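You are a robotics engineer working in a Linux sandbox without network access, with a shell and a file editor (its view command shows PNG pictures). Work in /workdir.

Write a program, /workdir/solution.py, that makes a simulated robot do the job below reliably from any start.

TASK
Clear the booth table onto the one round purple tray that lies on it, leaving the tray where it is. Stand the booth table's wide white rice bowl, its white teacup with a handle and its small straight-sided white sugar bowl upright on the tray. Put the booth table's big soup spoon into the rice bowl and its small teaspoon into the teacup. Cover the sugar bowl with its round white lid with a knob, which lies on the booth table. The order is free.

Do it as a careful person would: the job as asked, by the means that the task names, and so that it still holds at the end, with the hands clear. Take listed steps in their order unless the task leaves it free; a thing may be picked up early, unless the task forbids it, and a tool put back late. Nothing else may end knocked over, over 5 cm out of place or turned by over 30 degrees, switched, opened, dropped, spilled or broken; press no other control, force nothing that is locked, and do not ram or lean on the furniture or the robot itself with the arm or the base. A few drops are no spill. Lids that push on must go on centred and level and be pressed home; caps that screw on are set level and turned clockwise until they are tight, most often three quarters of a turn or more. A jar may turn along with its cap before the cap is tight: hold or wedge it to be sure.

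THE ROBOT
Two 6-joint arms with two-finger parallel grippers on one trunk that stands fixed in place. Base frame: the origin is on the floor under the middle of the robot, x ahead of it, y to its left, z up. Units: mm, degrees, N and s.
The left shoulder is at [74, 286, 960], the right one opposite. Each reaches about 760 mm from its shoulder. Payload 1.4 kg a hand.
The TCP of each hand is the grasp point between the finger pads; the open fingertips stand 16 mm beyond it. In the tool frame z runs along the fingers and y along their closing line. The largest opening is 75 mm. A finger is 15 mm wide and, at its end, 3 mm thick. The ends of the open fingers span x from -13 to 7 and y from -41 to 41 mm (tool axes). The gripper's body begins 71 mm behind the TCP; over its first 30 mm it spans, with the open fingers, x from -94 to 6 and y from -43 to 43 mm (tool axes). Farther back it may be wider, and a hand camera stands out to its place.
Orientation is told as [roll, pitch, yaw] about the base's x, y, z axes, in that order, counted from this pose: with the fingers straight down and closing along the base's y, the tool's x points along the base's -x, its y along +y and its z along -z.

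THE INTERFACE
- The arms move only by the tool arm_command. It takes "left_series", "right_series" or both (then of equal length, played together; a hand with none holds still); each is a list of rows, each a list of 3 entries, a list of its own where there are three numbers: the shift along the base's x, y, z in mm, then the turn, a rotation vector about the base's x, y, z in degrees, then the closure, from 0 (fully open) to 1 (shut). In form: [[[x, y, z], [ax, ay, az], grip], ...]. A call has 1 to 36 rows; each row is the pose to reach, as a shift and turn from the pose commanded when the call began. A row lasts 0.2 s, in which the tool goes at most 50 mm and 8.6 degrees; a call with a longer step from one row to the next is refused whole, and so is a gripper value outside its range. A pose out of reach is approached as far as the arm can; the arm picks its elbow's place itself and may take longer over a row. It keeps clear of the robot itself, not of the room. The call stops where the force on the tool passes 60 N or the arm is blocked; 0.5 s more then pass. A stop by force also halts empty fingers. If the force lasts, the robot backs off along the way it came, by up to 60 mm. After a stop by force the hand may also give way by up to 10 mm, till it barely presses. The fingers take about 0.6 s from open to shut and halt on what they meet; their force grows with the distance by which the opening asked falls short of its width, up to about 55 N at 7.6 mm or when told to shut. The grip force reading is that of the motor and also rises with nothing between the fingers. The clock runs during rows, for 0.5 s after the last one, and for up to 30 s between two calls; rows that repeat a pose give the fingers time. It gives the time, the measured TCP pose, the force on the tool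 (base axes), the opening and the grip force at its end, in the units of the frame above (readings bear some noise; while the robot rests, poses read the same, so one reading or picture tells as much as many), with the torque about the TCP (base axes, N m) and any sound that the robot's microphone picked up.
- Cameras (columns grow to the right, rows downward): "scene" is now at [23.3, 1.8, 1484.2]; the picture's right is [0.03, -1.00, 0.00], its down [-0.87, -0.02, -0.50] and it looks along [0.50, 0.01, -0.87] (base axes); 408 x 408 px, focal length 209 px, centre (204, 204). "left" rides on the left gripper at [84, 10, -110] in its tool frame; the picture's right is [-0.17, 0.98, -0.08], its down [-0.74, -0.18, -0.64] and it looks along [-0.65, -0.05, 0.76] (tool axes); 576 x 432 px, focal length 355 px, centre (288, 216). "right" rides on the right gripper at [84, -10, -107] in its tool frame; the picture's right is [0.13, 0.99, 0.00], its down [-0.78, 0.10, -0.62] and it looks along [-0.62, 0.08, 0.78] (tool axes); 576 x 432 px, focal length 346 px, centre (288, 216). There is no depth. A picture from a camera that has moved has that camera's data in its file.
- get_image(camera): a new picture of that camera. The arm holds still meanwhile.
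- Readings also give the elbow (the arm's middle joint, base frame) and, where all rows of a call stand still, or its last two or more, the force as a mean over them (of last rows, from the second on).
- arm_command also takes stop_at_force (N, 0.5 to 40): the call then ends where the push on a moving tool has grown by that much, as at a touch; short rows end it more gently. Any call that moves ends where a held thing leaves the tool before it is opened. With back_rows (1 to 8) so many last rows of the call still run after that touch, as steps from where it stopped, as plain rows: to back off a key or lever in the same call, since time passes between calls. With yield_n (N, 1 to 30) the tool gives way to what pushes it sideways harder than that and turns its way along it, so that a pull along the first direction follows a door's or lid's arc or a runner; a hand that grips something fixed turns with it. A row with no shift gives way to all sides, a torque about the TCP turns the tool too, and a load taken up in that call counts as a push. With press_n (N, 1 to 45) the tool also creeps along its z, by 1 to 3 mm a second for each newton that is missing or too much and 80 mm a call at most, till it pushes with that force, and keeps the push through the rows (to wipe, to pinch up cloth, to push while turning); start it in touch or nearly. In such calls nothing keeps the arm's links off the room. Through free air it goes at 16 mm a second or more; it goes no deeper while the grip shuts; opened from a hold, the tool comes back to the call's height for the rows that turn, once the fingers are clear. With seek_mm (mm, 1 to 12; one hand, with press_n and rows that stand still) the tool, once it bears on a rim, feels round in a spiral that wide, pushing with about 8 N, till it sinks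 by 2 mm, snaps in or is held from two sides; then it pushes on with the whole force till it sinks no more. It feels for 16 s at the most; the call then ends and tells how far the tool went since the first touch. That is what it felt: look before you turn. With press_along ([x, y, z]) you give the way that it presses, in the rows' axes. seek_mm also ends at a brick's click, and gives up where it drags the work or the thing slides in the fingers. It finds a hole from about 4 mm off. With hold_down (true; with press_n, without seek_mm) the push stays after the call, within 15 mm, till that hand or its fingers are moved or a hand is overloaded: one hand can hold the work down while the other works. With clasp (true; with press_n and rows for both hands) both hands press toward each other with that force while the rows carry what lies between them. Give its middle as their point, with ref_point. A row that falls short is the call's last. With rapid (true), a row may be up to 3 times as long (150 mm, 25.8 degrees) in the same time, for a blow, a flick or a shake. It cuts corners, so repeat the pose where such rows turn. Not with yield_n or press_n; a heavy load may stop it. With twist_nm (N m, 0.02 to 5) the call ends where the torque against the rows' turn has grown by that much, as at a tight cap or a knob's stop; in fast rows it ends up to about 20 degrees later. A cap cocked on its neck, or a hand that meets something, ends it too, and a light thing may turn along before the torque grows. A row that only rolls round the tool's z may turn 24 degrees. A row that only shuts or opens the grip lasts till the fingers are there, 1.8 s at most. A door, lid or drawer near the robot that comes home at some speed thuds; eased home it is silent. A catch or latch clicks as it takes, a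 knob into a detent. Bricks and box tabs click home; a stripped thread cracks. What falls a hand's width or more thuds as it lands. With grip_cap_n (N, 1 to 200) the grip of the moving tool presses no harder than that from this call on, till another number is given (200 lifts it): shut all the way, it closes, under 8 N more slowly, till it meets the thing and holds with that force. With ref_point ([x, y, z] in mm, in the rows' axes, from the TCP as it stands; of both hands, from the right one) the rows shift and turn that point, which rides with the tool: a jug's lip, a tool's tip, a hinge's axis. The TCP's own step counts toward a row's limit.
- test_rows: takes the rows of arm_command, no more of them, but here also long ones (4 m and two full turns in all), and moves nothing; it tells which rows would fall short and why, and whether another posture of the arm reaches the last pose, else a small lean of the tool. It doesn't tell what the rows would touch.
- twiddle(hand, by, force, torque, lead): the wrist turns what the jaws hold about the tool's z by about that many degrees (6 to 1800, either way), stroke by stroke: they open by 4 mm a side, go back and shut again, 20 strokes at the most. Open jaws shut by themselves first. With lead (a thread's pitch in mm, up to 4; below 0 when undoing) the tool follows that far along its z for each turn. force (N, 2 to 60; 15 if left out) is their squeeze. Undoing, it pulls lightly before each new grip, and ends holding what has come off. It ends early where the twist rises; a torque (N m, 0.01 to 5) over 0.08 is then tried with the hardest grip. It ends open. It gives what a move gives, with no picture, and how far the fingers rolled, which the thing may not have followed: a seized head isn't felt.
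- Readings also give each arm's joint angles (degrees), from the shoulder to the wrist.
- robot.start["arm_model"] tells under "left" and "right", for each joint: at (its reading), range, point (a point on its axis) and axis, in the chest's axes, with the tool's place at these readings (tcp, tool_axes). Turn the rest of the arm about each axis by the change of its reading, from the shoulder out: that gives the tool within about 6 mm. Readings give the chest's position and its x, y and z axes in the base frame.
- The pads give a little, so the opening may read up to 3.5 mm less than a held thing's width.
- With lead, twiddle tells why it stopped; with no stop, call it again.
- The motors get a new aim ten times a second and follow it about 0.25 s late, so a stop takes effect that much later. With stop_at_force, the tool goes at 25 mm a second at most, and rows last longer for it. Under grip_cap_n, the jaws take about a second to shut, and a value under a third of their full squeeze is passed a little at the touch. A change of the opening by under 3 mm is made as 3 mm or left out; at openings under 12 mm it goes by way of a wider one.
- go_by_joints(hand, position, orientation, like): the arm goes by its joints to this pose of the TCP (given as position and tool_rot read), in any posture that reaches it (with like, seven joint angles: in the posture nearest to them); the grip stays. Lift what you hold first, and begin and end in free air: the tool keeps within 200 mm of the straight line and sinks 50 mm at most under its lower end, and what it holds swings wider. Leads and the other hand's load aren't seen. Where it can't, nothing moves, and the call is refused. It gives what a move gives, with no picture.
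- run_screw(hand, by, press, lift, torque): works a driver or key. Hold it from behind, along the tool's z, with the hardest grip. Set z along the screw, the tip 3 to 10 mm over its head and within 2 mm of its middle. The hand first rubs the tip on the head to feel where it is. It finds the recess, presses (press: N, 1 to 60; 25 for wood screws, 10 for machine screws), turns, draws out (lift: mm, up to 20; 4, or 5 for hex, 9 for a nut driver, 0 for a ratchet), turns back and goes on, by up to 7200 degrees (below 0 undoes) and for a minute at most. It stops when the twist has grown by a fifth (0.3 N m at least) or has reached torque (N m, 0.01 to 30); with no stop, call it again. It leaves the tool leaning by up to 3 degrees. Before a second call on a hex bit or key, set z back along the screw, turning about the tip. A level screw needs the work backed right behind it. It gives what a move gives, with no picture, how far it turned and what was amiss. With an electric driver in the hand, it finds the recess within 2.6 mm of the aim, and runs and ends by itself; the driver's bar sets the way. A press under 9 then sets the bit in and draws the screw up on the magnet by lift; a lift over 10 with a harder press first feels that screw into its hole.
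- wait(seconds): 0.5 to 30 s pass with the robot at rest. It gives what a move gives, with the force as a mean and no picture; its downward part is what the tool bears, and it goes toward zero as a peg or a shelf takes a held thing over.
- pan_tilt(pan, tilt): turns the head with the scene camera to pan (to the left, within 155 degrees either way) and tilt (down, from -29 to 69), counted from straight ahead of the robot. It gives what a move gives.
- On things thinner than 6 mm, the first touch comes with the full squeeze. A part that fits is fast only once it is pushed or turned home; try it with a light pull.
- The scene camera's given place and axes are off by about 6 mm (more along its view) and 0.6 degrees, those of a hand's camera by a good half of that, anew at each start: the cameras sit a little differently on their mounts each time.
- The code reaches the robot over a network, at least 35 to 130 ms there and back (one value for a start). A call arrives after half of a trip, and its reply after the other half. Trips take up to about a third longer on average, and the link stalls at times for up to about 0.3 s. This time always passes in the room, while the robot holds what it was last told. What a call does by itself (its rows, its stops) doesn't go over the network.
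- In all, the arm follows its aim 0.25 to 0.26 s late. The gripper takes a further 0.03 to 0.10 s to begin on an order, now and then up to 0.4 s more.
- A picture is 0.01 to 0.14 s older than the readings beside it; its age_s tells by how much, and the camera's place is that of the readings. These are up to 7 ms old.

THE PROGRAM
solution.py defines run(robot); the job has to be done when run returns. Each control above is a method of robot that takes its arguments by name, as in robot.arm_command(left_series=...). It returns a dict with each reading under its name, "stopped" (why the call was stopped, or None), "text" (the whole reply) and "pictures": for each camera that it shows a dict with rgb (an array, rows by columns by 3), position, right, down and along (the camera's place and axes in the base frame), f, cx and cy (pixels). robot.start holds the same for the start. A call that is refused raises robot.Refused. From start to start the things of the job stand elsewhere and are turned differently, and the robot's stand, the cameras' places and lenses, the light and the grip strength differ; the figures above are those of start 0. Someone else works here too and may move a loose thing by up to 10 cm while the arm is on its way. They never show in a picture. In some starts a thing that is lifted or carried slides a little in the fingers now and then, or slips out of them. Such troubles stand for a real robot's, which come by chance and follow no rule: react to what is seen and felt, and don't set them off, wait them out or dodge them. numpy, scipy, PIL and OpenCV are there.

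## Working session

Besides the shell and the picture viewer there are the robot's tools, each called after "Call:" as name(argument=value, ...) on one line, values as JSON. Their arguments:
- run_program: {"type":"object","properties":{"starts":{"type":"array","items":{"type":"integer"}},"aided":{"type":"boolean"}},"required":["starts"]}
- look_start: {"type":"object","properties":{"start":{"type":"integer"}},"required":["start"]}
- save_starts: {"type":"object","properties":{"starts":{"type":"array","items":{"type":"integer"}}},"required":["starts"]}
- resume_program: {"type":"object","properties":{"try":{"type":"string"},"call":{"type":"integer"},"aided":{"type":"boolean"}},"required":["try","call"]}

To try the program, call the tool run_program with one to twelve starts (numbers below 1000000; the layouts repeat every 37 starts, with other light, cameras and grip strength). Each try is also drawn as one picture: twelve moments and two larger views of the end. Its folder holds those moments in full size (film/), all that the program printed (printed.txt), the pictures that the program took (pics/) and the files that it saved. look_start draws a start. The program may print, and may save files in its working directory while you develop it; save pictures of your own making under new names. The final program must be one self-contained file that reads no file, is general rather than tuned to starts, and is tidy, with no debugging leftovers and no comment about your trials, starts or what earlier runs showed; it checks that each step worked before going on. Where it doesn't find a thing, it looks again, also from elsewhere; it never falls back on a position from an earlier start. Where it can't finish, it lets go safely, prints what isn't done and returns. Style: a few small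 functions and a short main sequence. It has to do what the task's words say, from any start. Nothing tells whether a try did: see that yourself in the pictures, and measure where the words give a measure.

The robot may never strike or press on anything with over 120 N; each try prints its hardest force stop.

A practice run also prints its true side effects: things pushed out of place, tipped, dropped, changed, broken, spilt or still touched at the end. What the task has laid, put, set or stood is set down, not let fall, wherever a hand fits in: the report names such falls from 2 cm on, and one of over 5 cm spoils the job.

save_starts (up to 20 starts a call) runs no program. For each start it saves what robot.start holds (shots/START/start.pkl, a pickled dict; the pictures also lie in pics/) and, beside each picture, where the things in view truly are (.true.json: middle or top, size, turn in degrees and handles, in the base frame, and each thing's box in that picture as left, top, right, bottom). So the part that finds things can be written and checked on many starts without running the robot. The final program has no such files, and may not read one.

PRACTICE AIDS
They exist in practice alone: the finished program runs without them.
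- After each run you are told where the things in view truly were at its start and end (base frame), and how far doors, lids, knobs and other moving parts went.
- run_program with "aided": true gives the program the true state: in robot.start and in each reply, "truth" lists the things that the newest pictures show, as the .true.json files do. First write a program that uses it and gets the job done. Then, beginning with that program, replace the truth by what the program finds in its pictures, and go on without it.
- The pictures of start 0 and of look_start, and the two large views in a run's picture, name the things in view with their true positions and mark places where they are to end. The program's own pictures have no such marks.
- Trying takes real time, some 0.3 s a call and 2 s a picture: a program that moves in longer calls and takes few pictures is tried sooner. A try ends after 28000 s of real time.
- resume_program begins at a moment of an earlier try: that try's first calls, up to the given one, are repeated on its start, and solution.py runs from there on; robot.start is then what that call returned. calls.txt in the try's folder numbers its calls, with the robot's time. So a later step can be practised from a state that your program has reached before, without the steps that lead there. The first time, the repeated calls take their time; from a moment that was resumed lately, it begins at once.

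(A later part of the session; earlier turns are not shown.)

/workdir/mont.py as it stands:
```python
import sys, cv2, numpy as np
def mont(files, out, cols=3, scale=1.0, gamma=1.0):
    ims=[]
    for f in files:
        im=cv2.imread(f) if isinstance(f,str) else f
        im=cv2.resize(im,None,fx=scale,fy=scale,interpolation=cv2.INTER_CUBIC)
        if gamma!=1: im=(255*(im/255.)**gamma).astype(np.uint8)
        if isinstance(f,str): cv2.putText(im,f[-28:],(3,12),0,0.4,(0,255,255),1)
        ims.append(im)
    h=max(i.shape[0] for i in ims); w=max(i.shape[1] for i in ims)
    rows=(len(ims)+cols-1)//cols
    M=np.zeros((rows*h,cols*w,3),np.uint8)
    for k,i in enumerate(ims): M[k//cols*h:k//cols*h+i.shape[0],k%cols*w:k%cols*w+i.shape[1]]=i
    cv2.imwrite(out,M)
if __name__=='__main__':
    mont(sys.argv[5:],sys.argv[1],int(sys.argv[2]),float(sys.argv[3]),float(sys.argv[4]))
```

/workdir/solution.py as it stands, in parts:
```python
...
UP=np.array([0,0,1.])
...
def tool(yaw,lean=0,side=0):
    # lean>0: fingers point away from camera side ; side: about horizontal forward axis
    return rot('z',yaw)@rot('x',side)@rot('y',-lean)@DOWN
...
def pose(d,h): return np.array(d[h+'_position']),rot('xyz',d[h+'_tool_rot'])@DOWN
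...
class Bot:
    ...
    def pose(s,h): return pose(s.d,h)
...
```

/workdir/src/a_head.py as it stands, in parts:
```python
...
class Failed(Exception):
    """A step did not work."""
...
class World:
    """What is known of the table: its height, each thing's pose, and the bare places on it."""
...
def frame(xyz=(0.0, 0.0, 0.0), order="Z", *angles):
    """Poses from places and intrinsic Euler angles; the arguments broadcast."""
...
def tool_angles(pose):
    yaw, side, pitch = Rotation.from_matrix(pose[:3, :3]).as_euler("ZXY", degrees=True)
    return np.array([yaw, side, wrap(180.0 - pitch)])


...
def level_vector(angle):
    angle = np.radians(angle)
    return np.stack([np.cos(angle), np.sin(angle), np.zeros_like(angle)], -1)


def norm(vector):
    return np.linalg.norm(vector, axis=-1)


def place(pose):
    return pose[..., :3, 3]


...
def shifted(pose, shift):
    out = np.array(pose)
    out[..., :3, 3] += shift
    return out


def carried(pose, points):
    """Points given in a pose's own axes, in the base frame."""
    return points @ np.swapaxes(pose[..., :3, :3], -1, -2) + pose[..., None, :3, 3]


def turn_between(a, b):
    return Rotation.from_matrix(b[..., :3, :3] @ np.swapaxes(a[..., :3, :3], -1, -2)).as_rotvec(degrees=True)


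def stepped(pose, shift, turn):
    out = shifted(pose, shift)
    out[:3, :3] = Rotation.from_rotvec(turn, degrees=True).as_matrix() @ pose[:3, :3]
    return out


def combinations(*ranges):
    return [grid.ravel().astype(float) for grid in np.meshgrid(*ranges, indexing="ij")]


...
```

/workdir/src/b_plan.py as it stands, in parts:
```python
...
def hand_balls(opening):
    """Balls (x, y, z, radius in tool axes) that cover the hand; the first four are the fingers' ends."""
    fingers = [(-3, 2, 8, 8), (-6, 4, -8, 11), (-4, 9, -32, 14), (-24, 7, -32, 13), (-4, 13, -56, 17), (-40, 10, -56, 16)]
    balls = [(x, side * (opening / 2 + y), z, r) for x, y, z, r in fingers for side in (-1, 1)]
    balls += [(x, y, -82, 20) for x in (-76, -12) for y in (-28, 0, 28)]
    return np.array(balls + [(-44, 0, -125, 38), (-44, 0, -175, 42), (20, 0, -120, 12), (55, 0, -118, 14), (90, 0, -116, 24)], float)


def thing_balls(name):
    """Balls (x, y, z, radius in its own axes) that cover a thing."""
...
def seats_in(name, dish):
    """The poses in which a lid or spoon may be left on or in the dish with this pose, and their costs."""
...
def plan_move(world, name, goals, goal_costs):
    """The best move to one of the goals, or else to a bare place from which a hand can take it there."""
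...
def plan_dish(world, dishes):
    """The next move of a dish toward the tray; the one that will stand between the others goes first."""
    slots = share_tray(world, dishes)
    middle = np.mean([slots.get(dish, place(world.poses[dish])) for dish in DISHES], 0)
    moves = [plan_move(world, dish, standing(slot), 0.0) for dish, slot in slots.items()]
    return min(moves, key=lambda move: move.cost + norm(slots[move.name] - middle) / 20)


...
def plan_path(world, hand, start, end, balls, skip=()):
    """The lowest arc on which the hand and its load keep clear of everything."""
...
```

```bash
cd /workdir; cat > src/c_arm.py <<'E'

# ---------------------------------------------------------------- moving

class Arm:
    """One arm, with the pose it is told to take (aim) and the one it reads (pose)."""

    def __init__(self, robot, hand):
        self.robot, self.hand, self.opening = robot, hand, MAX_OPENING
        self.read(robot.start)
        self.aim = self.pose

    def read(self, reply):
        self.pose = frame(reply[self.hand + "_position"], "xyz", *reply[self.hand + "_tool_rot"]) @ tool((0, 0, 0), 0, 0, 0)
        self.width = reply[self.hand + "_grip_width"]
        self.force = np.array(reply[self.hand + "_wrist_force"])

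    def send(self, poses, **options):
        """One call with a row for each pose; a stop ends the step."""
        rows = [[(place(pose) - place(self.aim)).tolist(), turn_between(self.aim, pose).tolist(),
                 1 - self.opening / MAX_OPENING] for pose in poses]
        reply = self.robot.arm_command(**{self.hand + "_series": rows}, **options)
        self.read(reply)
        self.aim = poses[-1]
        if reply["stopped"] or norm(place(self.aim) - place(self.pose)) > 45:
            self.aim = self.pose
            raise Failed("the %s arm was held up (%s)" % (self.hand, reply["stopped"] or "it fell short"))

    def follow(self, path, pace=1.0):
        """Moves the aim along the poses, gently at both ends."""
        path = np.concatenate([self.aim[None], path])
        shifts, turns = np.diff(place(path), axis=0), turn_between(path[:-1], path[1:])
        length = np.r_[0, np.cumsum(np.maximum(norm(shifts) / 46, norm(turns) / 8.2) / pace + 1e-9)]
        count = int(np.ceil(length[-1])) + (2 if length[-1] > 0.3 else 0)
        speed = np.minimum(np.minimum(np.arange(count), np.arange(count)[::-1]) + 1, 3)
        marks = np.interp(np.cumsum(speed) / speed.sum() * length[-1], length, np.arange(len(path)))
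        legs = np.minimum(marks.astype(int), len(shifts) - 1)
        poses = [stepped(path[k], part * shifts[k], part * turns[k]) for k, part in zip(legs, marks - legs)]
        for first in range(0, count, 36):
            self.send(poses[first:first + 36])

    def correct(self, target, pace=0.5):
        """Moves the aim by what the reading lacks of the target."""
        aim = stepped(self.aim, place(target) - place(self.pose), turn_between(self.pose, target))
        self.follow(aim[None], pace)

    def settle(self, target, tolerance=2.0, tries=4):
        for _ in range(tries):
            if norm(place(target) - place(self.pose)) < tolerance and norm(turn_between(self.pose, target)) < 2:
                break
            self.correct(target)

    def nudge(self, shift, pace=0.4):
        self.follow(shifted(self.aim, shift)[None], pace)

    def travel(self, world, target, load=None, skip=(), pace=1.0):
        balls = hand_balls(self.width) if load is None else np.vstack([hand_balls(self.width), load])
        self.follow(plan_path(world, self.hand, self.aim, target, balls, skip), pace)

    def grip(self, opening, force=200):
        self.opening = opening
        self.send([self.aim] * 2, grip_cap_n=force)

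    def touch_down(self, target, beyond, step=4.0):
        """Sinks toward the target and at most so far beyond it; tells whether the hand came to bear on something."""
        lag = 0.0
        for _ in range(40):
            height = self.pose[2, 3]
            if height < target[2, 3] - beyond:
                return False
            aside = np.clip(0.6 * (place(target) - place(self.pose)), -2, 2) * (1, 1, 0) * (lag < 2)
            self.nudge(aside - step * UP)
            sunk = height - self.pose[2, 3]
            lag = lag + step - sunk if sunk < 0.55 * step else 0.0
            if lag > 5.0:
                return True
        return False


def park(arm, world, facing):
    """Lifts the arm out of the head camera's view."""
    way = facing + (70 if arm.hand == "left" else -70)
    arm.travel(world, tool(SHOULDERS[arm.hand] + 370 * level_vector(way) + 120 * UP, way, 0, 30))

E
cat > src/dev.py <<'E'

# ---------------------------------------------------------------- dev helpers
import pickle, os, time, traceback
np.set_printoptions(precision=1, suppress=True, linewidth=200)
NAMES={'used rice bowl':'rice bowl','used teacup':'teacup','sugar bowl':'sugar bowl','sugar bowl lid':'lid','used soup spoon':'soup spoon','teaspoon':'teaspoon','tray':'tray','serving tray':'tray'}
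class Spy:
    def __init__(s,robot):
        s.r=robot; s.start=robot.start; s.Refused=robot.Refused; s.T={}; s.log=[]; s.last=robot.start; s.tag=''; s.n=0; s.trace=open('trace.txt','w'); s.note(robot.start)
    def note(s,d):
        for t in d.get('truth',[]) or []:
            if t['name'] in NAMES: s.T[NAMES[t['name']]]=t
    def __getattr__(s,k):
        def f(**kw):
            d=getattr(s.r,k)(**kw); s.note(d); s.n+=1
            if k=='get_image':
                c=kw['camera']; p=dict(d['pictures'][c]); p.pop('rgb')
                s.log.append({**{a:b for a,b in s.last.items() if a not in('pictures','text')},'pictures':{c:p},'cam':c,'tag':s.tag,'T':dict(s.T),'n':s.n})
                print(s.n,'image',c,s.tag,file=s.trace)
            elif 'left_position' in d:
                s.last=d
                for h in ('left','right'):
                    if h+'_series' in kw:
                        extra=[l for l in d['text'].split('\n') if not l.startswith(('left_','right_','time','chest','head','left joints','right joints'))]
                        print(s.n,d['time'],h[0],len(kw[h+'_series']),np.array(kw[h+'_series'][-1][0]),d[h+'_position'],d[h+'_tool_rot'],'F',d[h+'_wrist_force'],'w',d[h+'_grip_width'],d[h+'_grip_force'],extra or '',file=s.trace)
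                        if d['stopped'] or any('sound' in l or 'hear' in l for l in extra): print('  !!',s.n,extra)
            s.trace.flush()
            return d
        return f
    def show(s,n):
        t=s.T.get(n); return t and (t.get('centre'),t['yaw'],t.get('tilt'),t.get('foot_top_z'))
    def save(s): pickle.dump(s.log,open('log.pkl','wb'))
def true_pose(name,t,z):
    c=np.array(t.get('centre',t.get('top'))); c[2]=t['foot_top_z'][0] if 'foot_top_z' in t else z
    if name=='teacup': c-=13*level_vector(t['yaw'])
    return frame(c,'Z',t['yaw'])
def true_world(spy):
    z=min(t['foot_top_z'][0] for t in spy.T.values() if 'foot_top_z' in t); w=World(z)
    for n,t in spy.T.items(): w.poses[n]=true_pose(n,t,z)
    L=w.poses['lid']@frame((0,0,0),'Z',-85)
    x,y=combinations(range(-800,0,50),range(0,560,50)); P=carried(L,np.c_[x,y,0*x]); w.bare=P[P[:,0]>270]
    return w
E
cat > e3.py <<'E'
def run(robot):
    spy=Spy(robot)
    try: main(spy)
    finally: spy.save()
def main(robot):
    arms={h:Arm(robot,h) for h in SHOULDERS}
    facing=robot.start['head pan, tilt'][0]
    for a in arms.values(): park(a,World(990),facing)
    robot.get_image(camera='scene')
    w=true_world(robot)
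    todo=list(DISHES)+list(HOMES)
    while todo:
        d=[n for n in todo if n in DISHES]
        m=plan_dish(w,d) if d else plan_move(w,todo[0],*seats_in(todo[0],w.poses[HOMES[todo[0]]]))
        if not np.isfinite(m.cost): todo.remove(m.name); continue
        a=arms[m.hand]; g=w.poses[m.name]@m.hold; e=m.goal@m.hold
        print(m.name,m.hand,round(m.cost,1),m.final,tool_angles(g),tool_angles(e),'goal',place(m.goal),'call',robot.n)
        def snap(t): robot.tag=m.name+' '+t; robot.get_image(camera=m.hand); print('   ',t,robot.show(m.name),a.width)
        a.opening=36
        a.travel(w,shifted(g@frame((0,0,-60)),40*UP)); snap('look')
        a.travel(w,shifted(g,40*UP),skip=(m.name,)); a.settle(shifted(g,30*UP))
        if m.name in SPOONS: a.correct(shifted(g,8*UP)); a.touch_down(g,12); a.nudge(5*UP)
        else: a.settle(g)
        a.grip(0); snap('shut')
        a.nudge(45*UP); snap('lifted')
        B=thing_balls(m.name); load=np.c_[carried(np.linalg.inv(m.hold),B[:,:3]),B[:,3]]
        up=70 if m.name in SPOONS and m.final else 45
        a.travel(w,shifted(e,up*UP),load,(m.name,),0.6); a.settle(shifted(e,(up-10)*UP)); snap('over')
        a.correct(shifted(e,20*UP)); a.correct(shifted(e,8*UP))
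        print('    touch',a.touch_down(e,4 if m.name in SPOONS else 12),place(a.pose)-place(e))
        snap('down')
        a.grip(a.width+16); snap('open')
        a.nudge(-40*a.pose[:3,2] if m.name in SPOONS else 45*UP)
        a.travel(w,shifted(e@frame((0,0,-60)),50*UP),skip=(m.name,)); snap('after')
        w.poses[m.name]=true_pose(m.name,robot.T[m.name],0) if m.name not in SPOONS or not m.final else m.goal
        if m.final: todo.remove(m.name)
        park(a,w,facing)
E
cat src/{a_head,b_plan,c_arm,dev}.py e3.py > solution.py
```

```text
(no output)
```

Call:
run_program(starts=[0,5], aided=true)

```text
start 0: the program ran to its end; ended at 234 s after 189 calls; force stops 0; side effects: none; picture: runs/007_start0/film.png
truly, at the start (base frame, mm): used rice bowl middle [500.0, -204.0, 779.0], turned -30.0 degrees; tray top [746.0, -49.0, 753.0], turned 61.0 degrees; used teacup middle [350.0, -115.0, 780.0], turned 103.0 degrees; sugar bowl middle [444.0, 28.0, 782.0], turned 61.0 degrees; sugar bowl lid middle [596.0, -339.0, 768.0], turned 43.0 degrees; used soup spoon middle [543.0, 274.0, 759.0], turned -132.0 degrees; teaspoon middle [264.0, 190.0, 757.0], turned -174.0 degrees; ordering sticker middle [599.0, -369.0, 750.0], turned -42.0 degrees
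truly, at the end (base frame, mm): used rice bowl middle [699.0, 60.0, 783.0], turned -17.0 degrees; tray top [746.0, -49.0, 753.0], turned 61.0 degrees; used teacup middle [638.0, -58.0, 784.0], turned 44.0 degrees; sugar bowl middle [717.0, -173.0, 786.0], turned 7.0 degrees; sugar bowl lid middle [718.0, -173.0, 834.0], turned 104.0 degrees; used soup spoon middle [722.0, 105.0, 807.0], turned -118.0 degrees; teaspoon middle [655.0, -85.0, 808.0], turned 144.0 degrees
e [  4.3  -2.  -10.6]
    down ([696.0, 60.0, 787.0], -17.0, 7, [747.0, 826.0]) 10.5
    open ([699.0, 60.0, 783.0], -17.0, 0, [753.0, 813.0]) 26.5
    after ([699.0, 60.0, 783.0], -17.0, 0, [753.0, 813.0]) 26.5
sugar bowl right 1.6 True [61.  0. 48.] [-0.  0. 48.] goal [ 716.  -171.4  753. ] call 64
    look ([444.0, 28.0, 782.0], 61.0, 0, [749.0, 814.0]) 35.9
    shut ([439.0, 15.0, 789.0], 69.0, 17, [739.0, 839.0]) 8.4
    lifted ([421.0, 3.0, 799.0], 68.0, 17, [750.0, 847.0]) 8.4
    over ([712.0, -173.0, 828.0], 9.0, 16, [780.0, 876.0]) 8.4
    touch True [ 3.   0.8 -1.5]
    down ([717.0, -172.0, 793.0], 9.0, 17, [744.0, 842.0]) 8.4
    open ([717.0, -173.0, 786.0], 7.0, 0, [753.0, 818.0]) 24.3
    after ([717.0, -173.0, 786.0], 7.0, 0, [753.0, 818.0]) 24.3
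lid right 1.6 True [-47.   0.  50.] [15.  0. 50.] goal [ 717. -173.  811.] call 96
    look ([596.0, -339.0, 768.0], 43.0, 0, [750.0, 786.0]) 36.2
    shut ([598.0, -336.0, 768.0], 43.0, 0, [750.0, 786.0]) 18.9
    lifted ([570.0, -335.0, 772.0], 44.0, 7, [748.0, 797.0]) 18.9
    over ([706.0, -180.0, 851.0], 105.0, 4, [829.0, 872.0]) 18.9
    touch True [10.6  1.4 19.9]
    down ([721.0, -177.0, 838.0], 106.0, 3, [817.0, 858.0]) 18.9
    open ([720.0, -175.0, 835.0], 105.0, 11, [807.0, 862.0]) 35.1
    after ([718.0, -173.0, 834.0], 104.0, 6, [810.0, 858.0]) 35.1
teaspoon left 1.0 True [6. 0. 0.] [-30.   0.  62.] goal [650.1 -82.2 824.7] call 122
    look ([264.0, 190.0, 757.0], -174.0, 0, [749.0, 764.0]) 36.5
    shut ([264.0, 189.0, 757.0], -177.0, 4, [749.0, 765.0]) 6.8
    lifted ([259.0, 191.0, 789.0], -177.0, 3, [780.0, 799.0]) 6.8
    over ([644.0, -76.0, 877.0], 144.0, 60, [813.0, 941.0]) 6.8
    touch False [-0.4  0.3 -4.7]
    down ([645.0, -77.0, 822.0], 144.0, 62, [757.0, 887.0]) 6.8
    open ([655.0, -85.0, 808.0], 144.0, 47, [752.0, 864.0]) 22.7
    after ([655.0, -85.0, 808.0], 144.0, 47, [752.0, 864.0]) 22.7
soup spoon left 2.0 True [48.  0. 10.] [ 30.2 -35.4  54.7] goal [727.8 101.4 814.5] call 157
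    look ([543.0, 274.0, 759.0], -132.0, 0, [749.0, 768.0]) 35.9
    shut ([542.0, 274.0, 759.0], -134.0, 0, [749.0, 768.0]) 9.2
    lifted ([534.0, 274.0, 783.0], -134.0, 2, [770.0, 795.0]) 9.2
    over ([720.0, 105.0, 880.0], -122.0, 54, [810.0, 951.0]) 9.2
    touch True [ 1.8 -2.1 -1.4]
    down ([721.0, 102.0, 817.0], -122.0, 55, [746.0, 888.0]) 9.2
    open ([724.0, 102.0, 807.0], -123.0, 31, [752.0, 862.0]) 25.1
    after ([722.0, 105.0, 807.0], -118.0, 31, [753.0, 861.0]) 25.1

start 5: the program ran to its end; ended at 231 s after 181 calls; force stops 0; side effects: none; picture: runs/007_start5/film.png
truly, at the start (base frame, mm): used rice bowl middle [451.0, -177.0, 775.0], turned -30.0 degrees; tray top [699.0, -25.0, 749.0], turned 43.0 degrees; used teacup middle [315.0, -88.0, 776.0], turned -102.0 degrees; sugar bowl middle [480.0, 162.0, 777.0], turned 38.0 degrees; sugar bowl lid middle [541.0, -281.0, 763.0], turned 42.0 degrees; used soup spoon middle [346.0, 320.0, 754.0], turned 152.0 degrees; teaspoon middle [262.0, 151.0, 752.0], turned -60.0 degrees; ordering sticker middle [543.0, -312.0, 745.0], turned -43.0 degrees
truly, at the end (base frame, mm): used rice bowl middle [443.0, -140.0, 775.0], turned -29.0 degrees; tray top [699.0, -25.0, 749.0], turned 43.0 degrees; used teacup middle [656.0, -148.0, 780.0], turned -173.0 degrees; sugar bowl middle [577.0, -38.0, 781.0], turned -7.0 degrees; sugar bowl lid middle [581.0, -38.0, 830.0], turned 83.0 degrees; used soup spoon middle [429.0, -186.0, 798.0], turned 72.0 degrees; teaspoon middle [698.0, -156.0, 803.0], turned 169.0 degrees
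1]
    down ([443.0, -140.0, 775.0], -29.0, 0, [745.0, 805.0]) 0.0
    open ([443.0, -140.0, 775.0], -29.0, 0, [745.0, 805.0]) 16.0
    after ([443.0, -140.0, 775.0], -29.0, 0, [745.0, 805.0]) 16.0
teacup right 0.8 True [108.  -5.  35.] [45. -5. 35.] goal [ 672.7 -148.2  749. ] call 60
    look ([315.0, -88.0, 776.0], -102.0, 0, [745.0, 807.0]) 36.0
    shut ([315.0, -90.0, 777.0], -109.0, 2, [743.0, 810.0]) 5.0
    lifted ([303.0, -99.0, 807.0], -109.0, 5, [772.0, 843.0]) 4.9
    over ([660.0, -149.0, 811.0], -172.0, 2, [778.0, 844.0]) 5.0
    touch True [1.6 0.4 5.2]
    down ([662.0, -150.0, 781.0], -172.0, 2, [747.0, 815.0]) 5.0
    open ([662.0, -149.0, 780.0], -173.0, 0, [749.0, 811.0]) 21.0
    after ([662.0, -149.0, 780.0], -173.0, 0, [749.0, 811.0]) 21.0
lid right 0.6 True [-18.   0.  30.] [30.  0. 30.] goal [577. -38. 807.] call 86
    look ([541.0, -281.0, 763.0], 42.0, 0, [745.0, 781.0]) 36.0
    shut ([547.0, -282.0, 764.0], 40.0, 0, [745.0, 782.0]) 18.6
    lifted ([532.0, -283.0, 788.0], 40.0, 3, [768.0, 809.0]) 19.0
    over ([577.0, -43.0, 846.0], 88.0, 2, [826.0, 865.0]) 19.0
    touch True [ 6.6  2.7 11.5]
    down ([586.0, -39.0, 832.0], 88.0, 2, [813.0, 852.0]) 19.0
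    open ([581.0, -38.0, 830.0], 83.0, 15, [802.0, 857.0]) 35.0
    after ([581.0, -38.0, 830.0], 83.0, 15, [802.0, 857.0]) 35.0
teaspoon right 1.3 True [120.   0.  20.] [-15.   0.  72.] goal [ 705.5 -155.6  815.3] call 116
    look ([262.0, 151.0, 752.0], -60.0, 0, [745.0, 759.0]) 35.0
    shut ([264.0, 153.0, 752.0], -60.0, 3, [744.0, 760.0]) 6.2
    lifted ([260.0, 144.0, 776.0], -60.0, 5, [766.0, 786.0]) 6.2
    over ([709.0, -159.0, 873.0], 168.0, 51, [815.0, 932.0]) 6.2
    touch False [ 0.1  0.2 -6.6]
    down ([710.0, -159.0, 813.0], 167.0, 52, [754.0, 872.0]) 6.2
    open ([704.0, -157.0, 803.0], 169.0, 43, [750.0, 857.0]) 22.3
    after ([698.0, -156.0, 803.0], 169.0, 43, [750.0, 856.0]) 22.3
soup spoon left 0.3 True [-28.   0.  10.] [-96.3  12.2  45.9] goal [ 431.3 -189.8  805.2] call 152
    look ([346.0, 320.0, 754.0], 152.0, 0, [745.0, 763.0]) 36.0
    shut ([347.0, 321.0, 754.0], 151.0, 0, [745.0, 764.0]) 9.2
    lifted ([341.0, 321.0, 788.0], 151.0, 2, [776.0, 799.0]) 9.2
    over ([434.0, -179.0, 868.0], 74.0, 37, [807.0, 929.0]) 9.2
    touch True [ 1.  -2.7  0. ]
    down ([435.0, -181.0, 806.0], 73.0, 37, [744.0, 868.0]) 9.2
    open ([432.0, -187.0, 798.0], 74.0, 31, [745.0, 852.0]) 25.3
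    after ([429.0, -186.0, 798.0], 72.0, 30, [745.0, 851.0]) 25.3
```

```bash
cd /workdir; head -15 runs/007_start0/printed.txt; head -19 runs/007_start5/printed.txt; cat > showlog.py <<'E'
import sys,pickle,cv2,glob,re
from mont import mont
def load(r):
    L=pickle.load(open(r+'/log.pkl','rb')); F=sorted((f for f in glob.glob(r+'/pics/*.png') if not f.split('/')[-1].startswith('000_')),key=lambda f:int(f.split('/')[-1].split('_')[0]))
    for e,f in zip(L,F[-len(L):]): e['file']=f
    return L
def pic(e):
    p=dict(e['pictures'][e['cam']]); p['rgb']=cv2.imread(e['file'])[...,::-1].copy(); return p
if __name__=='__main__':
    ims=[]
    for r in sys.argv[1].split(','):
        for i,e in enumerate(load('runs/'+r)):
            if re.search(sys.argv[2],f"#{e['n']} {e['cam']} {e['tag']}"):
                im=cv2.imread(e['file']); 
                if e['cam']!='scene': im=im[::-1,::-1].copy()
                cv2.putText(im,f"{r[9:]} #{e['n']} {e['tag']}",(3,16),0,0.6,(0,255,255),1); ims.append(im)
    mont(ims[:20],'v/a.png',int(sys.argv[3]),float(sys.argv[4]),0.65); print(len(ims))
E
python3 showlog.py 007_start0 "sugar bowl (shut|down)|lid (shut|over|down|after)|teacup (shut|over)|rice bowl over|spoon (over)|soup spoon after" 4 0.8
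```

```text
teacup right 0.6 True [43.  5. 28.] [-15.   5.  28.] goal [620.7 -62.7 753. ] call 3
    look ([350.0, -115.0, 780.0], 103.0, 0, [749.0, 811.0]) 35.9
    shut ([351.0, -120.0, 781.0], 105.0, 1, [749.0, 812.0]) 4.9
    lifted ([343.0, -123.0, 813.0], 105.0, 2, [781.0, 846.0]) 4.9
    over ([629.0, -65.0, 815.0], 48.0, 2, [781.0, 849.0]) 4.9
    touch True [6.3 2.7 4. ]
    down ([637.0, -60.0, 785.0], 47.0, 1, [753.0, 817.0]) 4.9
    open ([637.0, -60.0, 784.0], 47.0, 0, [753.0, 815.0]) 20.8
    after ([637.0, -60.0, 784.0], 47.0, 0, [753.0, 815.0]) 20.8
rice bowl left 0.8 True [-90.  18.  35.] [-75.  18.  35.] goal [690.3  64.  753. ] call 27
    look ([500.0, -204.0, 779.0], -30.0, 0, [749.0, 809.0]) 35.9
    shut ([500.0, -205.0, 781.0], -32.0, 4, [745.0, 818.0]) 10.5
    lifted ([492.0, -197.0, 801.0], -32.0, 4, [767.0, 835.0]) 10.5
    over ([691.0, 61.0, 827.0], -18.0, 4, [791.0, 864.0]) 10.5
    touch True [  4.3  -2.  -10.6]
sugar bowl left 0.8 True [23.  0. 35.] [-15.   0.  35.] goal [574.2 -42.4 749. ] call 3
    look ([480.0, 162.0, 777.0], 38.0, 0, [745.0, 810.0]) 36.0
    shut ([477.0, 159.0, 782.0], 34.0, 9, [741.0, 822.0]) 6.7
    lifted ([464.0, 164.0, 805.0], 34.0, 7, [765.0, 846.0]) 6.7
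    over ([572.0, -39.0, 817.0], -4.0, 8, [776.0, 857.0]) 6.7
    touch True [ 5.1 -3.1  1.5]
    down ([578.0, -43.0, 786.0], -4.0, 9, [746.0, 825.0]) 6.6
    open ([577.0, -38.0, 781.0], -7.0, 0, [749.0, 814.0]) 22.5
    after ([577.0, -38.0, 781.0], -7.0, 0, [749.0, 814.0]) 22.5
rice bowl left 0.1 True [ 30. -18.   0.] [ 90. -18.   0.] goal [660.2  94.9 749. ] call 28
    look ([451.0, -177.0, 775.0], -30.0, 0, [745.0, 805.0]) 35.6
    shut ([443.0, -140.0, 775.0], -29.0, 0, [745.0, 805.0]) 0.0
    lifted ([443.0, -140.0, 775.0], -29.0, 0, [745.0, 805.0]) 0.0
    over ([443.0, -140.0, 775.0], -29.0, 0, [745.0, 805.0]) 0.0
    touch False [ -2.2   0.9 -18.1]
    down ([443.0, -140.0, 775.0], -29.0, 0, [745.0, 805.0]) 0.0
    open ([443.0, -140.0, 775.0], -29.0, 0, [745.0, 805.0]) 16.0
    after ([443.0, -140.0, 775.0], -29.0, 0, [745.0, 805.0]) 16.0
teacup right 0.8 True [108.  -5.  35.] [45. -5. 35.] goal [ 672.7 -148.2  749. ] call 60
12
```

View /workdir/v/a.png

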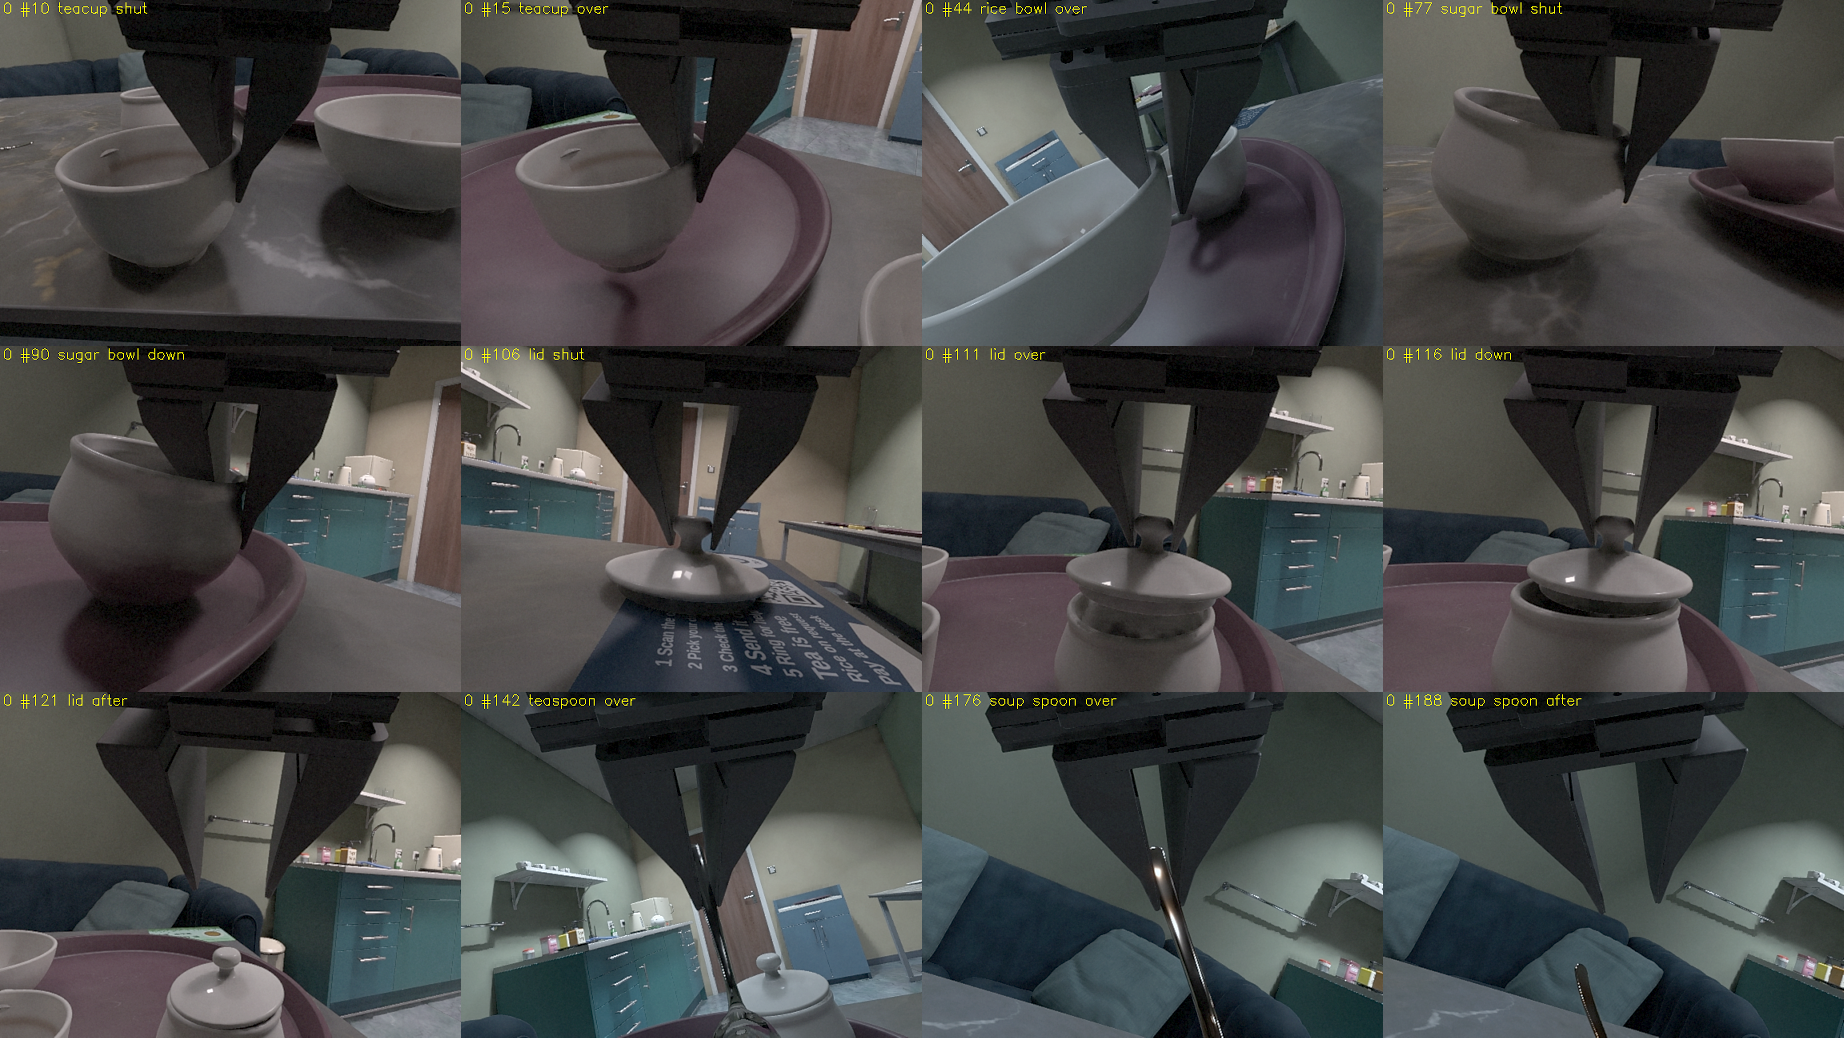

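```bash
cd /workdir; awk '$1>=66 && $1<=118' runs/007_start0/trace.txt | cut -c1-170; echo; awk '$1>=29 && $1<=40' runs/007_start5/trace.txt | cut -c1-170;  python3 showlog.py 007_start5,007_start0 "look|rice bowl shut" 4 0.7
```

```text
66 image right sugar bowl look
67 90.7 r 4 [ 21.6  39.  -40.1] [472.9, 5.1, 847.9] [0.1, -47.9, 61.1] F [-4.3, -3.0, 1.6] w 35.9 0.0 
68 92.0 r 3 [  1.9   2.8 -12.9] [476.3, 9.1, 837.1] [-0.3, -48.3, 61.2] F [0.9, -1.4, 2.6] w 35.9 0.1 
69 92.8 r 1 [-1.5 -1.2 -2.1] [476.8, 8.7, 836.4] [-0.4, -48.5, 61.2] F [-5.8, -3.5, 1.9] w 35.9 0.1 
70 93.5 r 1 [-2.  -0.8 -1.4] [476.2, 9.1, 836.0] [-0.3, -48.4, 61.2] F [-0.1, -0.8, 1.9] w 35.9 0.1 
71 94.3 r 1 [-1.4 -1.2 -1. ] [473.4, 7.4, 833.7] [0.4, -47.6, 60.7] F [-2.1, -1.3, 1.9] w 35.9 0.1 
72 95.7 r 4 [  1.4   0.5 -28.7] [478.3, 11.8, 812.3] [-0.4, -49.0, 61.5] F [-0.7, -0.5, 3.1] w 35.9 0.1 
73 96.9 r 3 [-3.5 -3.9 -7.3] [479.2, 12.2, 810.8] [-0.8, -49.6, 61.7] F [1.8, 0.0, 3.4] w 35.9 0.8 
74 98.1 r 3 [-4.4 -4.3 -5.8] [476.4, 9.9, 806.1] [-0.3, -48.7, 61.1] F [-2.9, -2.4, 3.8] w 35.9 0.7 
75 98.9 r 1 [-1.6 -2.  -1.1] [473.0, 6.2, 802.7] [0.4, -47.5, 60.7] F [0.0, 0.8, 2.4] w 35.9 0.3 
76 100.3 r 2 [0. 0. 0.] [472.0, 3.7, 800.0] [0.2, -46.6, 60.4] F [-1.3, -1.3, 4.6] w 8.4 55.6 
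77 image right sugar bowl shut
78 102.0 r 5 [ 0.  0. 45.] [455.4, -8.8, 809.3] [3.3, -41.3, 58.2] F [-0.8, 0.8, -4.6] w 8.4 55.0 
79 image right sugar bowl lifted
80 106.6 r 19 [ 249.6 -205.6   24.1] [703.2, -209.3, 843.3] [-1.0, -45.4, 0.9] F [5.0, 0.7, -1.0] w 8.4 54.9 
81 107.7 r 3 [10.2  1.2  0.7] [712.8, -208.6, 844.4] [-0.3, -47.6, 0.3] F [-4.8, -1.3, -1.2] w 8.4 54.1 
82 image right sugar bowl over
83 109.0 r 3 [  0.6   0.5 -15.4] [714.8, -208.5, 827.1] [0.1, -48.5, -0.2] F [4.1, 1.2, 0.2] w 8.4 54.9 
84 110.2 r 3 [ -1.4   0.4 -10.1] [713.9, -207.9, 819.6] [-0.1, -47.9, 0.0] F [-6.9, -1.5, 0.0] w 8.4 55.2 
85 111.0 r 1 [-0.3 -0.1 -4. ] [714.5, -207.1, 818.5] [-0.1, -48.2, 0.0] F [6.3, 0.8, -0.9] w 8.4 54.6 
86 111.8 r 1 [ 0.  0. -4.] [714.0, -208.1, 813.8] [-0.1, -48.0, 0.0] F [0.6, 0.6, -0.8] w 8.4 54.5 
87 112.6 r 1 [-0.4  0.  -4. ] [713.1, -208.7, 808.5] [-0.1, -47.8, 0.0] F [-0.2, -0.1, -0.6] w 8.4 55.1 
88 113.4 r 1 [ 0.2  0.4 -4. ] [713.6, -207.9, 807.7] [-0.1, -48.1, 0.0] F [-7.9, -1.5, 0.8] w 8.4 55.3 
89 114.2 r 1 [ 0.  0. -4.] [716.4, -207.3, 807.5] [0.1, -48.9, -0.2] F [-3.6, -1.2, 0.7] w 8.4 54.9 
90 image right sugar bowl down
91 115.5 r 2 [0. 0. 0.] [720.9, -206.9, 812.1] [0.5, -50.2, -0.5] F [-3.3, -0.1, 0.9] w 24.3 0.0 
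92 image right sugar bowl open
93 117.2 r 5 [ 0.  0. 45.] [719.3, -206.8, 838.4] [0.3, -49.3, -0.3] F [0.4, 0.0, -1.7] w 24.3 0.1 
94 118.6 r 4 [-53.3  -2.4  44.9] [665.8, -209.7, 888.3] [-0.4, -46.9, 0.5] F [10.1, 1.9, -0.3] w 24.3 0.1 
95 image right sugar bowl after
96 123.0 r 18 [-473.2 -436.2  180.8] [197.5, -646.9, 1074.2] [-0.2, -29.3, -68.6] F [2.5, -4.7, 2.6] w 24.3 0.0 
97 126.6 r 15 [ 363.6  344.8 -217.6] [556.9, -300.8, 863.3] [0.2, -49.6, -46.8] F [-5.8, -2.0, 0.2] w 36.2 0.0 
98 image right lid look
99 128.1 r 4 [ 31.3 -33.6 -38.6] [588.5, -333.7, 826.5] [-0.1, -50.1, -47.2] F [-4.9, 0.3, 1.1] w 36.2 0.2 
100 129.3 r 3 [  2.    0.6 -12.7] [591.3, -332.9, 814.8] [-0.1, -50.1, -47.2] F [-4.2, -0.7, 1.4] w 36.2 0.1 
101 130.7 r 4 [ -0.8  -0.2 -31. ] [596.7, -331.6, 790.9] [1.7, -50.8, -48.0] F [-0.7, 0.1, 3.0] w 36.2 0.2 
102 131.9 r 3 [-6.2 -1.5 -7.1] [594.2, -334.2, 788.0] [1.1, -50.8, -48.0] F [-1.1, -0.7, 4.0] w 36.5 0.1 
103 132.7 r 1 [-3.7  1.1 -4.2] [594.2, -333.7, 787.6] [1.0, -50.8, -47.9] F [-4.1, -1.4, 4.6] w 36.5 0.3 
104 133.5 r 1 [-3.7  0.6 -3.8] [594.0, -333.6, 787.3] [0.9, -50.7, -47.8] F [-2.3, -0.2, 4.8] w 36.5 1.0 
105 134.7 r 2 [0. 0. 0.] [595.7, -334.8, 789.7] [1.0, -51.2, -48.1] F [-2.0, -0.3, 4.7] w 18.9 54.8 
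106 image right lid shut
107 136.4 r 5 [ 0.  0. 45.] [571.1, -333.6, 796.4] [-5.7, -46.3, -42.5] F [1.7, -0.1, -4.3] w 18.9 55.1 
108 image right lid lifted
109 140.4 r 16 [131.1 157.5  79.6] [706.0, -177.0, 888.2] [-0.2, -49.3, 14.3] F [-16.2, -3.5, -2.0] w 18.9 54.9 
110 141.8 r 3 [ 3.2  1.9 -8.4] [707.9, -174.7, 878.7] [0.3, -49.2, 14.8] F [2.4, 0.0, -0.7] w 18.9 54.8 
111 image right lid over
112 143.1 r 3 [  1.3  -0.4 -13.9] [711.6, -174.6, 865.2] [-0.2, -50.5, 15.4] F [9.7, 0.9, 1.3] w 18.9 54.9 
113 144.3 r 3 [ -2.4  -0.5 -12.4] [719.5, -174.1, 864.8] [-0.6, -53.4, 15.8] F [9.4, 2.3, 2.0] w 18.9 55.0 
114 145.1 r 1 [-2.  -0.6 -4. ] [719.5, -174.2, 865.0] [-0.8, -54.0, 15.9] F [8.9, 2.4, 2.2] w 18.9 54.6 
115 146.0 r 1 [ 0.  0. -4.] [719.8, -173.7, 864.7] [-0.9, -54.4, 16.0] F [6.4, 1.1, 2.9] w 18.9 55.1 
116 image right lid down
117 148.2 r 2 [0. 0. 0.] [720.5, -174.9, 865.7] [-1.1, -54.6, 16.0] F [0.9, 0.1, 0.4] w 35.1 0.0 ["right hand out of reach, approached as far as the arm can: row 1 (row 1
118 image right lid open

29 48.2 l 26 [ 301.3 -779.2 -183.9] [408.3, -112.3, 901.8] [-18.2, -0.4, 29.9] F [0.0, -0.6, 0.6] w 35.6 0.1 
30 image left rice bowl look
31 49.7 l 4 [  9.3 -16.1 -57.1] [418.0, -126.0, 842.1] [-17.7, -0.1, 30.0] F [-5.5, 6.5, -0.5] w 35.6 0.0 
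32 50.9 l 3 [  0.3  -2.3 -13.1] [420.8, -131.0, 834.1] [-18.9, -0.3, 30.0] F [-0.5, 1.4, 2.4] w 35.6 0.1 
33 51.7 l 1 [-2.5  2.7 -5.1] [417.2, -127.1, 825.3] [-17.9, 0.0, 30.0] F [0.4, -0.3, 0.4] w 35.6 0.1 
34 52.5 l 1 [ 1.1 -1.2  3.7] [417.6, -127.8, 828.2] [-17.9, 0.0, 30.0] F [-5.1, 6.1, -0.4] w 35.6 0.0 
35 53.8 l 4 [  0.7  -0.5 -29.2] [420.9, -131.4, 807.1] [-18.7, -0.2, 30.0] F [-1.8, 2.3, 1.7] w 35.6 0.0 
36 55.0 l 3 [-2.6  3.1 -8.1] [420.1, -130.9, 800.3] [-19.0, 0.0, 30.0] F [1.6, -2.2, 2.1] w 35.6 0.1 
37 55.8 l 1 [-1.8  2.6 -1.3] [418.6, -129.4, 799.4] [-18.5, 0.1, 29.9] F [-3.6, 3.4, 3.0] w 35.6 0.1 
38 57.0 l 2 [0. 0. 0.] [415.2, -126.1, 794.7] [-17.1, 0.2, 30.0] F [-3.8, 3.9, 0.4] w 0.0 41.5 
39 image left rice bowl shut
40 58.6 l 5 [ 0.  0. 45.] [411.7, -120.9, 819.4] [-14.5, 1.0, 30.0] F [0.6, 0.4, -2.1] w 0.0 41.7 
14
```

View /workdir/v/a.png

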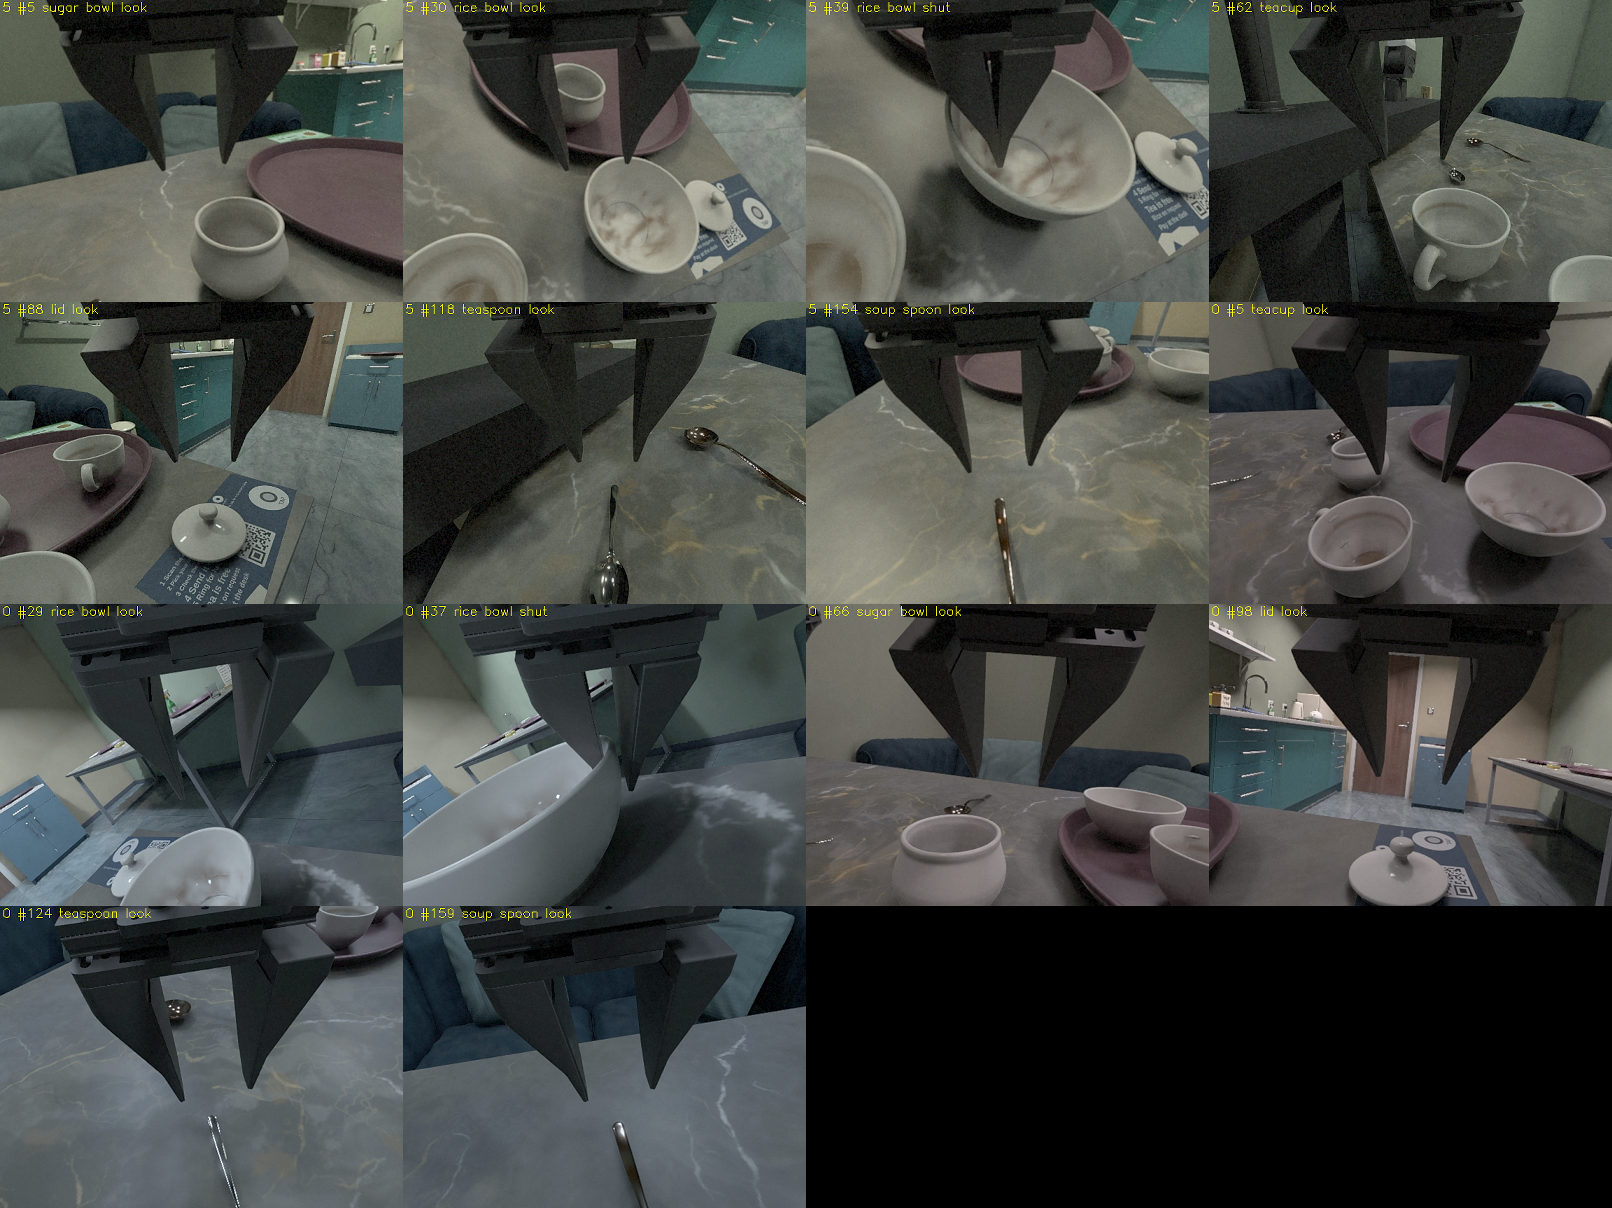

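```bash
cd /workdir; python3 - <<'E'
import cv2
from showlog import *
ims=[]
for r,tags in (('007_start5',('lid over','lid down','lid open','lid after')),('007_start0',('lid lifted','lid over','lid open','lid after'))):
    for e in load('runs/'+r):
        if e['tag'] in tags:
            im=cv2.imread(e['file'])[::-1,::-1]; ims.append(im[182:432,170:440].copy()); print(e['tag'],e['T']['lid'],e['T']['sugar bowl']['centre'])
mont(ims,'v/a.png',4,1.7,0.55)
E
```

```text
lid over {'name': 'sugar bowl lid', 'centre': [577.0, -43.0, 846.0], 'size': [78.0, 78.0, 36.0], 'yaw': 88.0, 'tilt': 2, 'foot_top_z': [826.0, 865.0], 'handles': [[577.0, -43.0, 860.0]]} [577.0, -38.0, 781.0]
lid down {'name': 'sugar bowl lid', 'centre': [586.0, -39.0, 832.0], 'size': [78.0, 78.0, 36.0], 'yaw': 88.0, 'tilt': 2, 'foot_top_z': [813.0, 852.0], 'handles': [[586.0, -39.0, 846.0]]} [577.0, -38.0, 781.0]
lid open {'name': 'sugar bowl lid', 'centre': [581.0, -38.0, 830.0], 'size': [78.0, 78.0, 36.0], 'yaw': 83.0, 'tilt': 15, 'foot_top_z': [802.0, 857.0], 'handles': [[577.0, -38.0, 843.0]]} [577.0, -38.0, 781.0]
lid after {'name': 'sugar bowl lid', 'centre': [581.0, -38.0, 830.0], 'size': [78.0, 78.0, 36.0], 'yaw': 83.0, 'tilt': 15, 'foot_top_z': [802.0, 857.0], 'handles': [[577.0, -38.0, 843.0]]} [577.0, -38.0, 781.0]
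lid lifted {'name': 'sugar bowl lid', 'centre': [570.0, -335.0, 772.0], 'size': [78.0, 78.0, 36.0], 'yaw': 44.0, 'tilt': 7, 'foot_top_z': [748.0, 797.0], 'handles': [[571.0, -335.0, 786.0]]} [717.0, -173.0, 786.0]
lid over {'name': 'sugar bowl lid', 'centre': [706.0, -180.0, 851.0], 'size': [78.0, 78.0, 36.0], 'yaw': 105.0, 'tilt': 4, 'foot_top_z': [829.0, 872.0], 'handles': [[707.0, -180.0, 864.0]]} [717.0, -173.0, 786.0]
lid open {'name': 'sugar bowl lid', 'centre': [720.0, -175.0, 835.0], 'size': [78.0, 78.0, 36.0], 'yaw': 105.0, 'tilt': 11, 'foot_top_z': [807.0, 862.0], 'handles': [[718.0, -173.0, 848.0]]} [717.0, -173.0, 786.0]
lid after {'name': 'sugar bowl lid', 'centre': [718.0, -173.0, 834.0], 'size': [78.0, 78.0, 36.0], 'yaw': 104.0, 'tilt': 6, 'foot_top_z': [810.0, 858.0], 'handles': [[717.0, -172.0, 847.0]]} [717.0, -173.0, 786.0]
```

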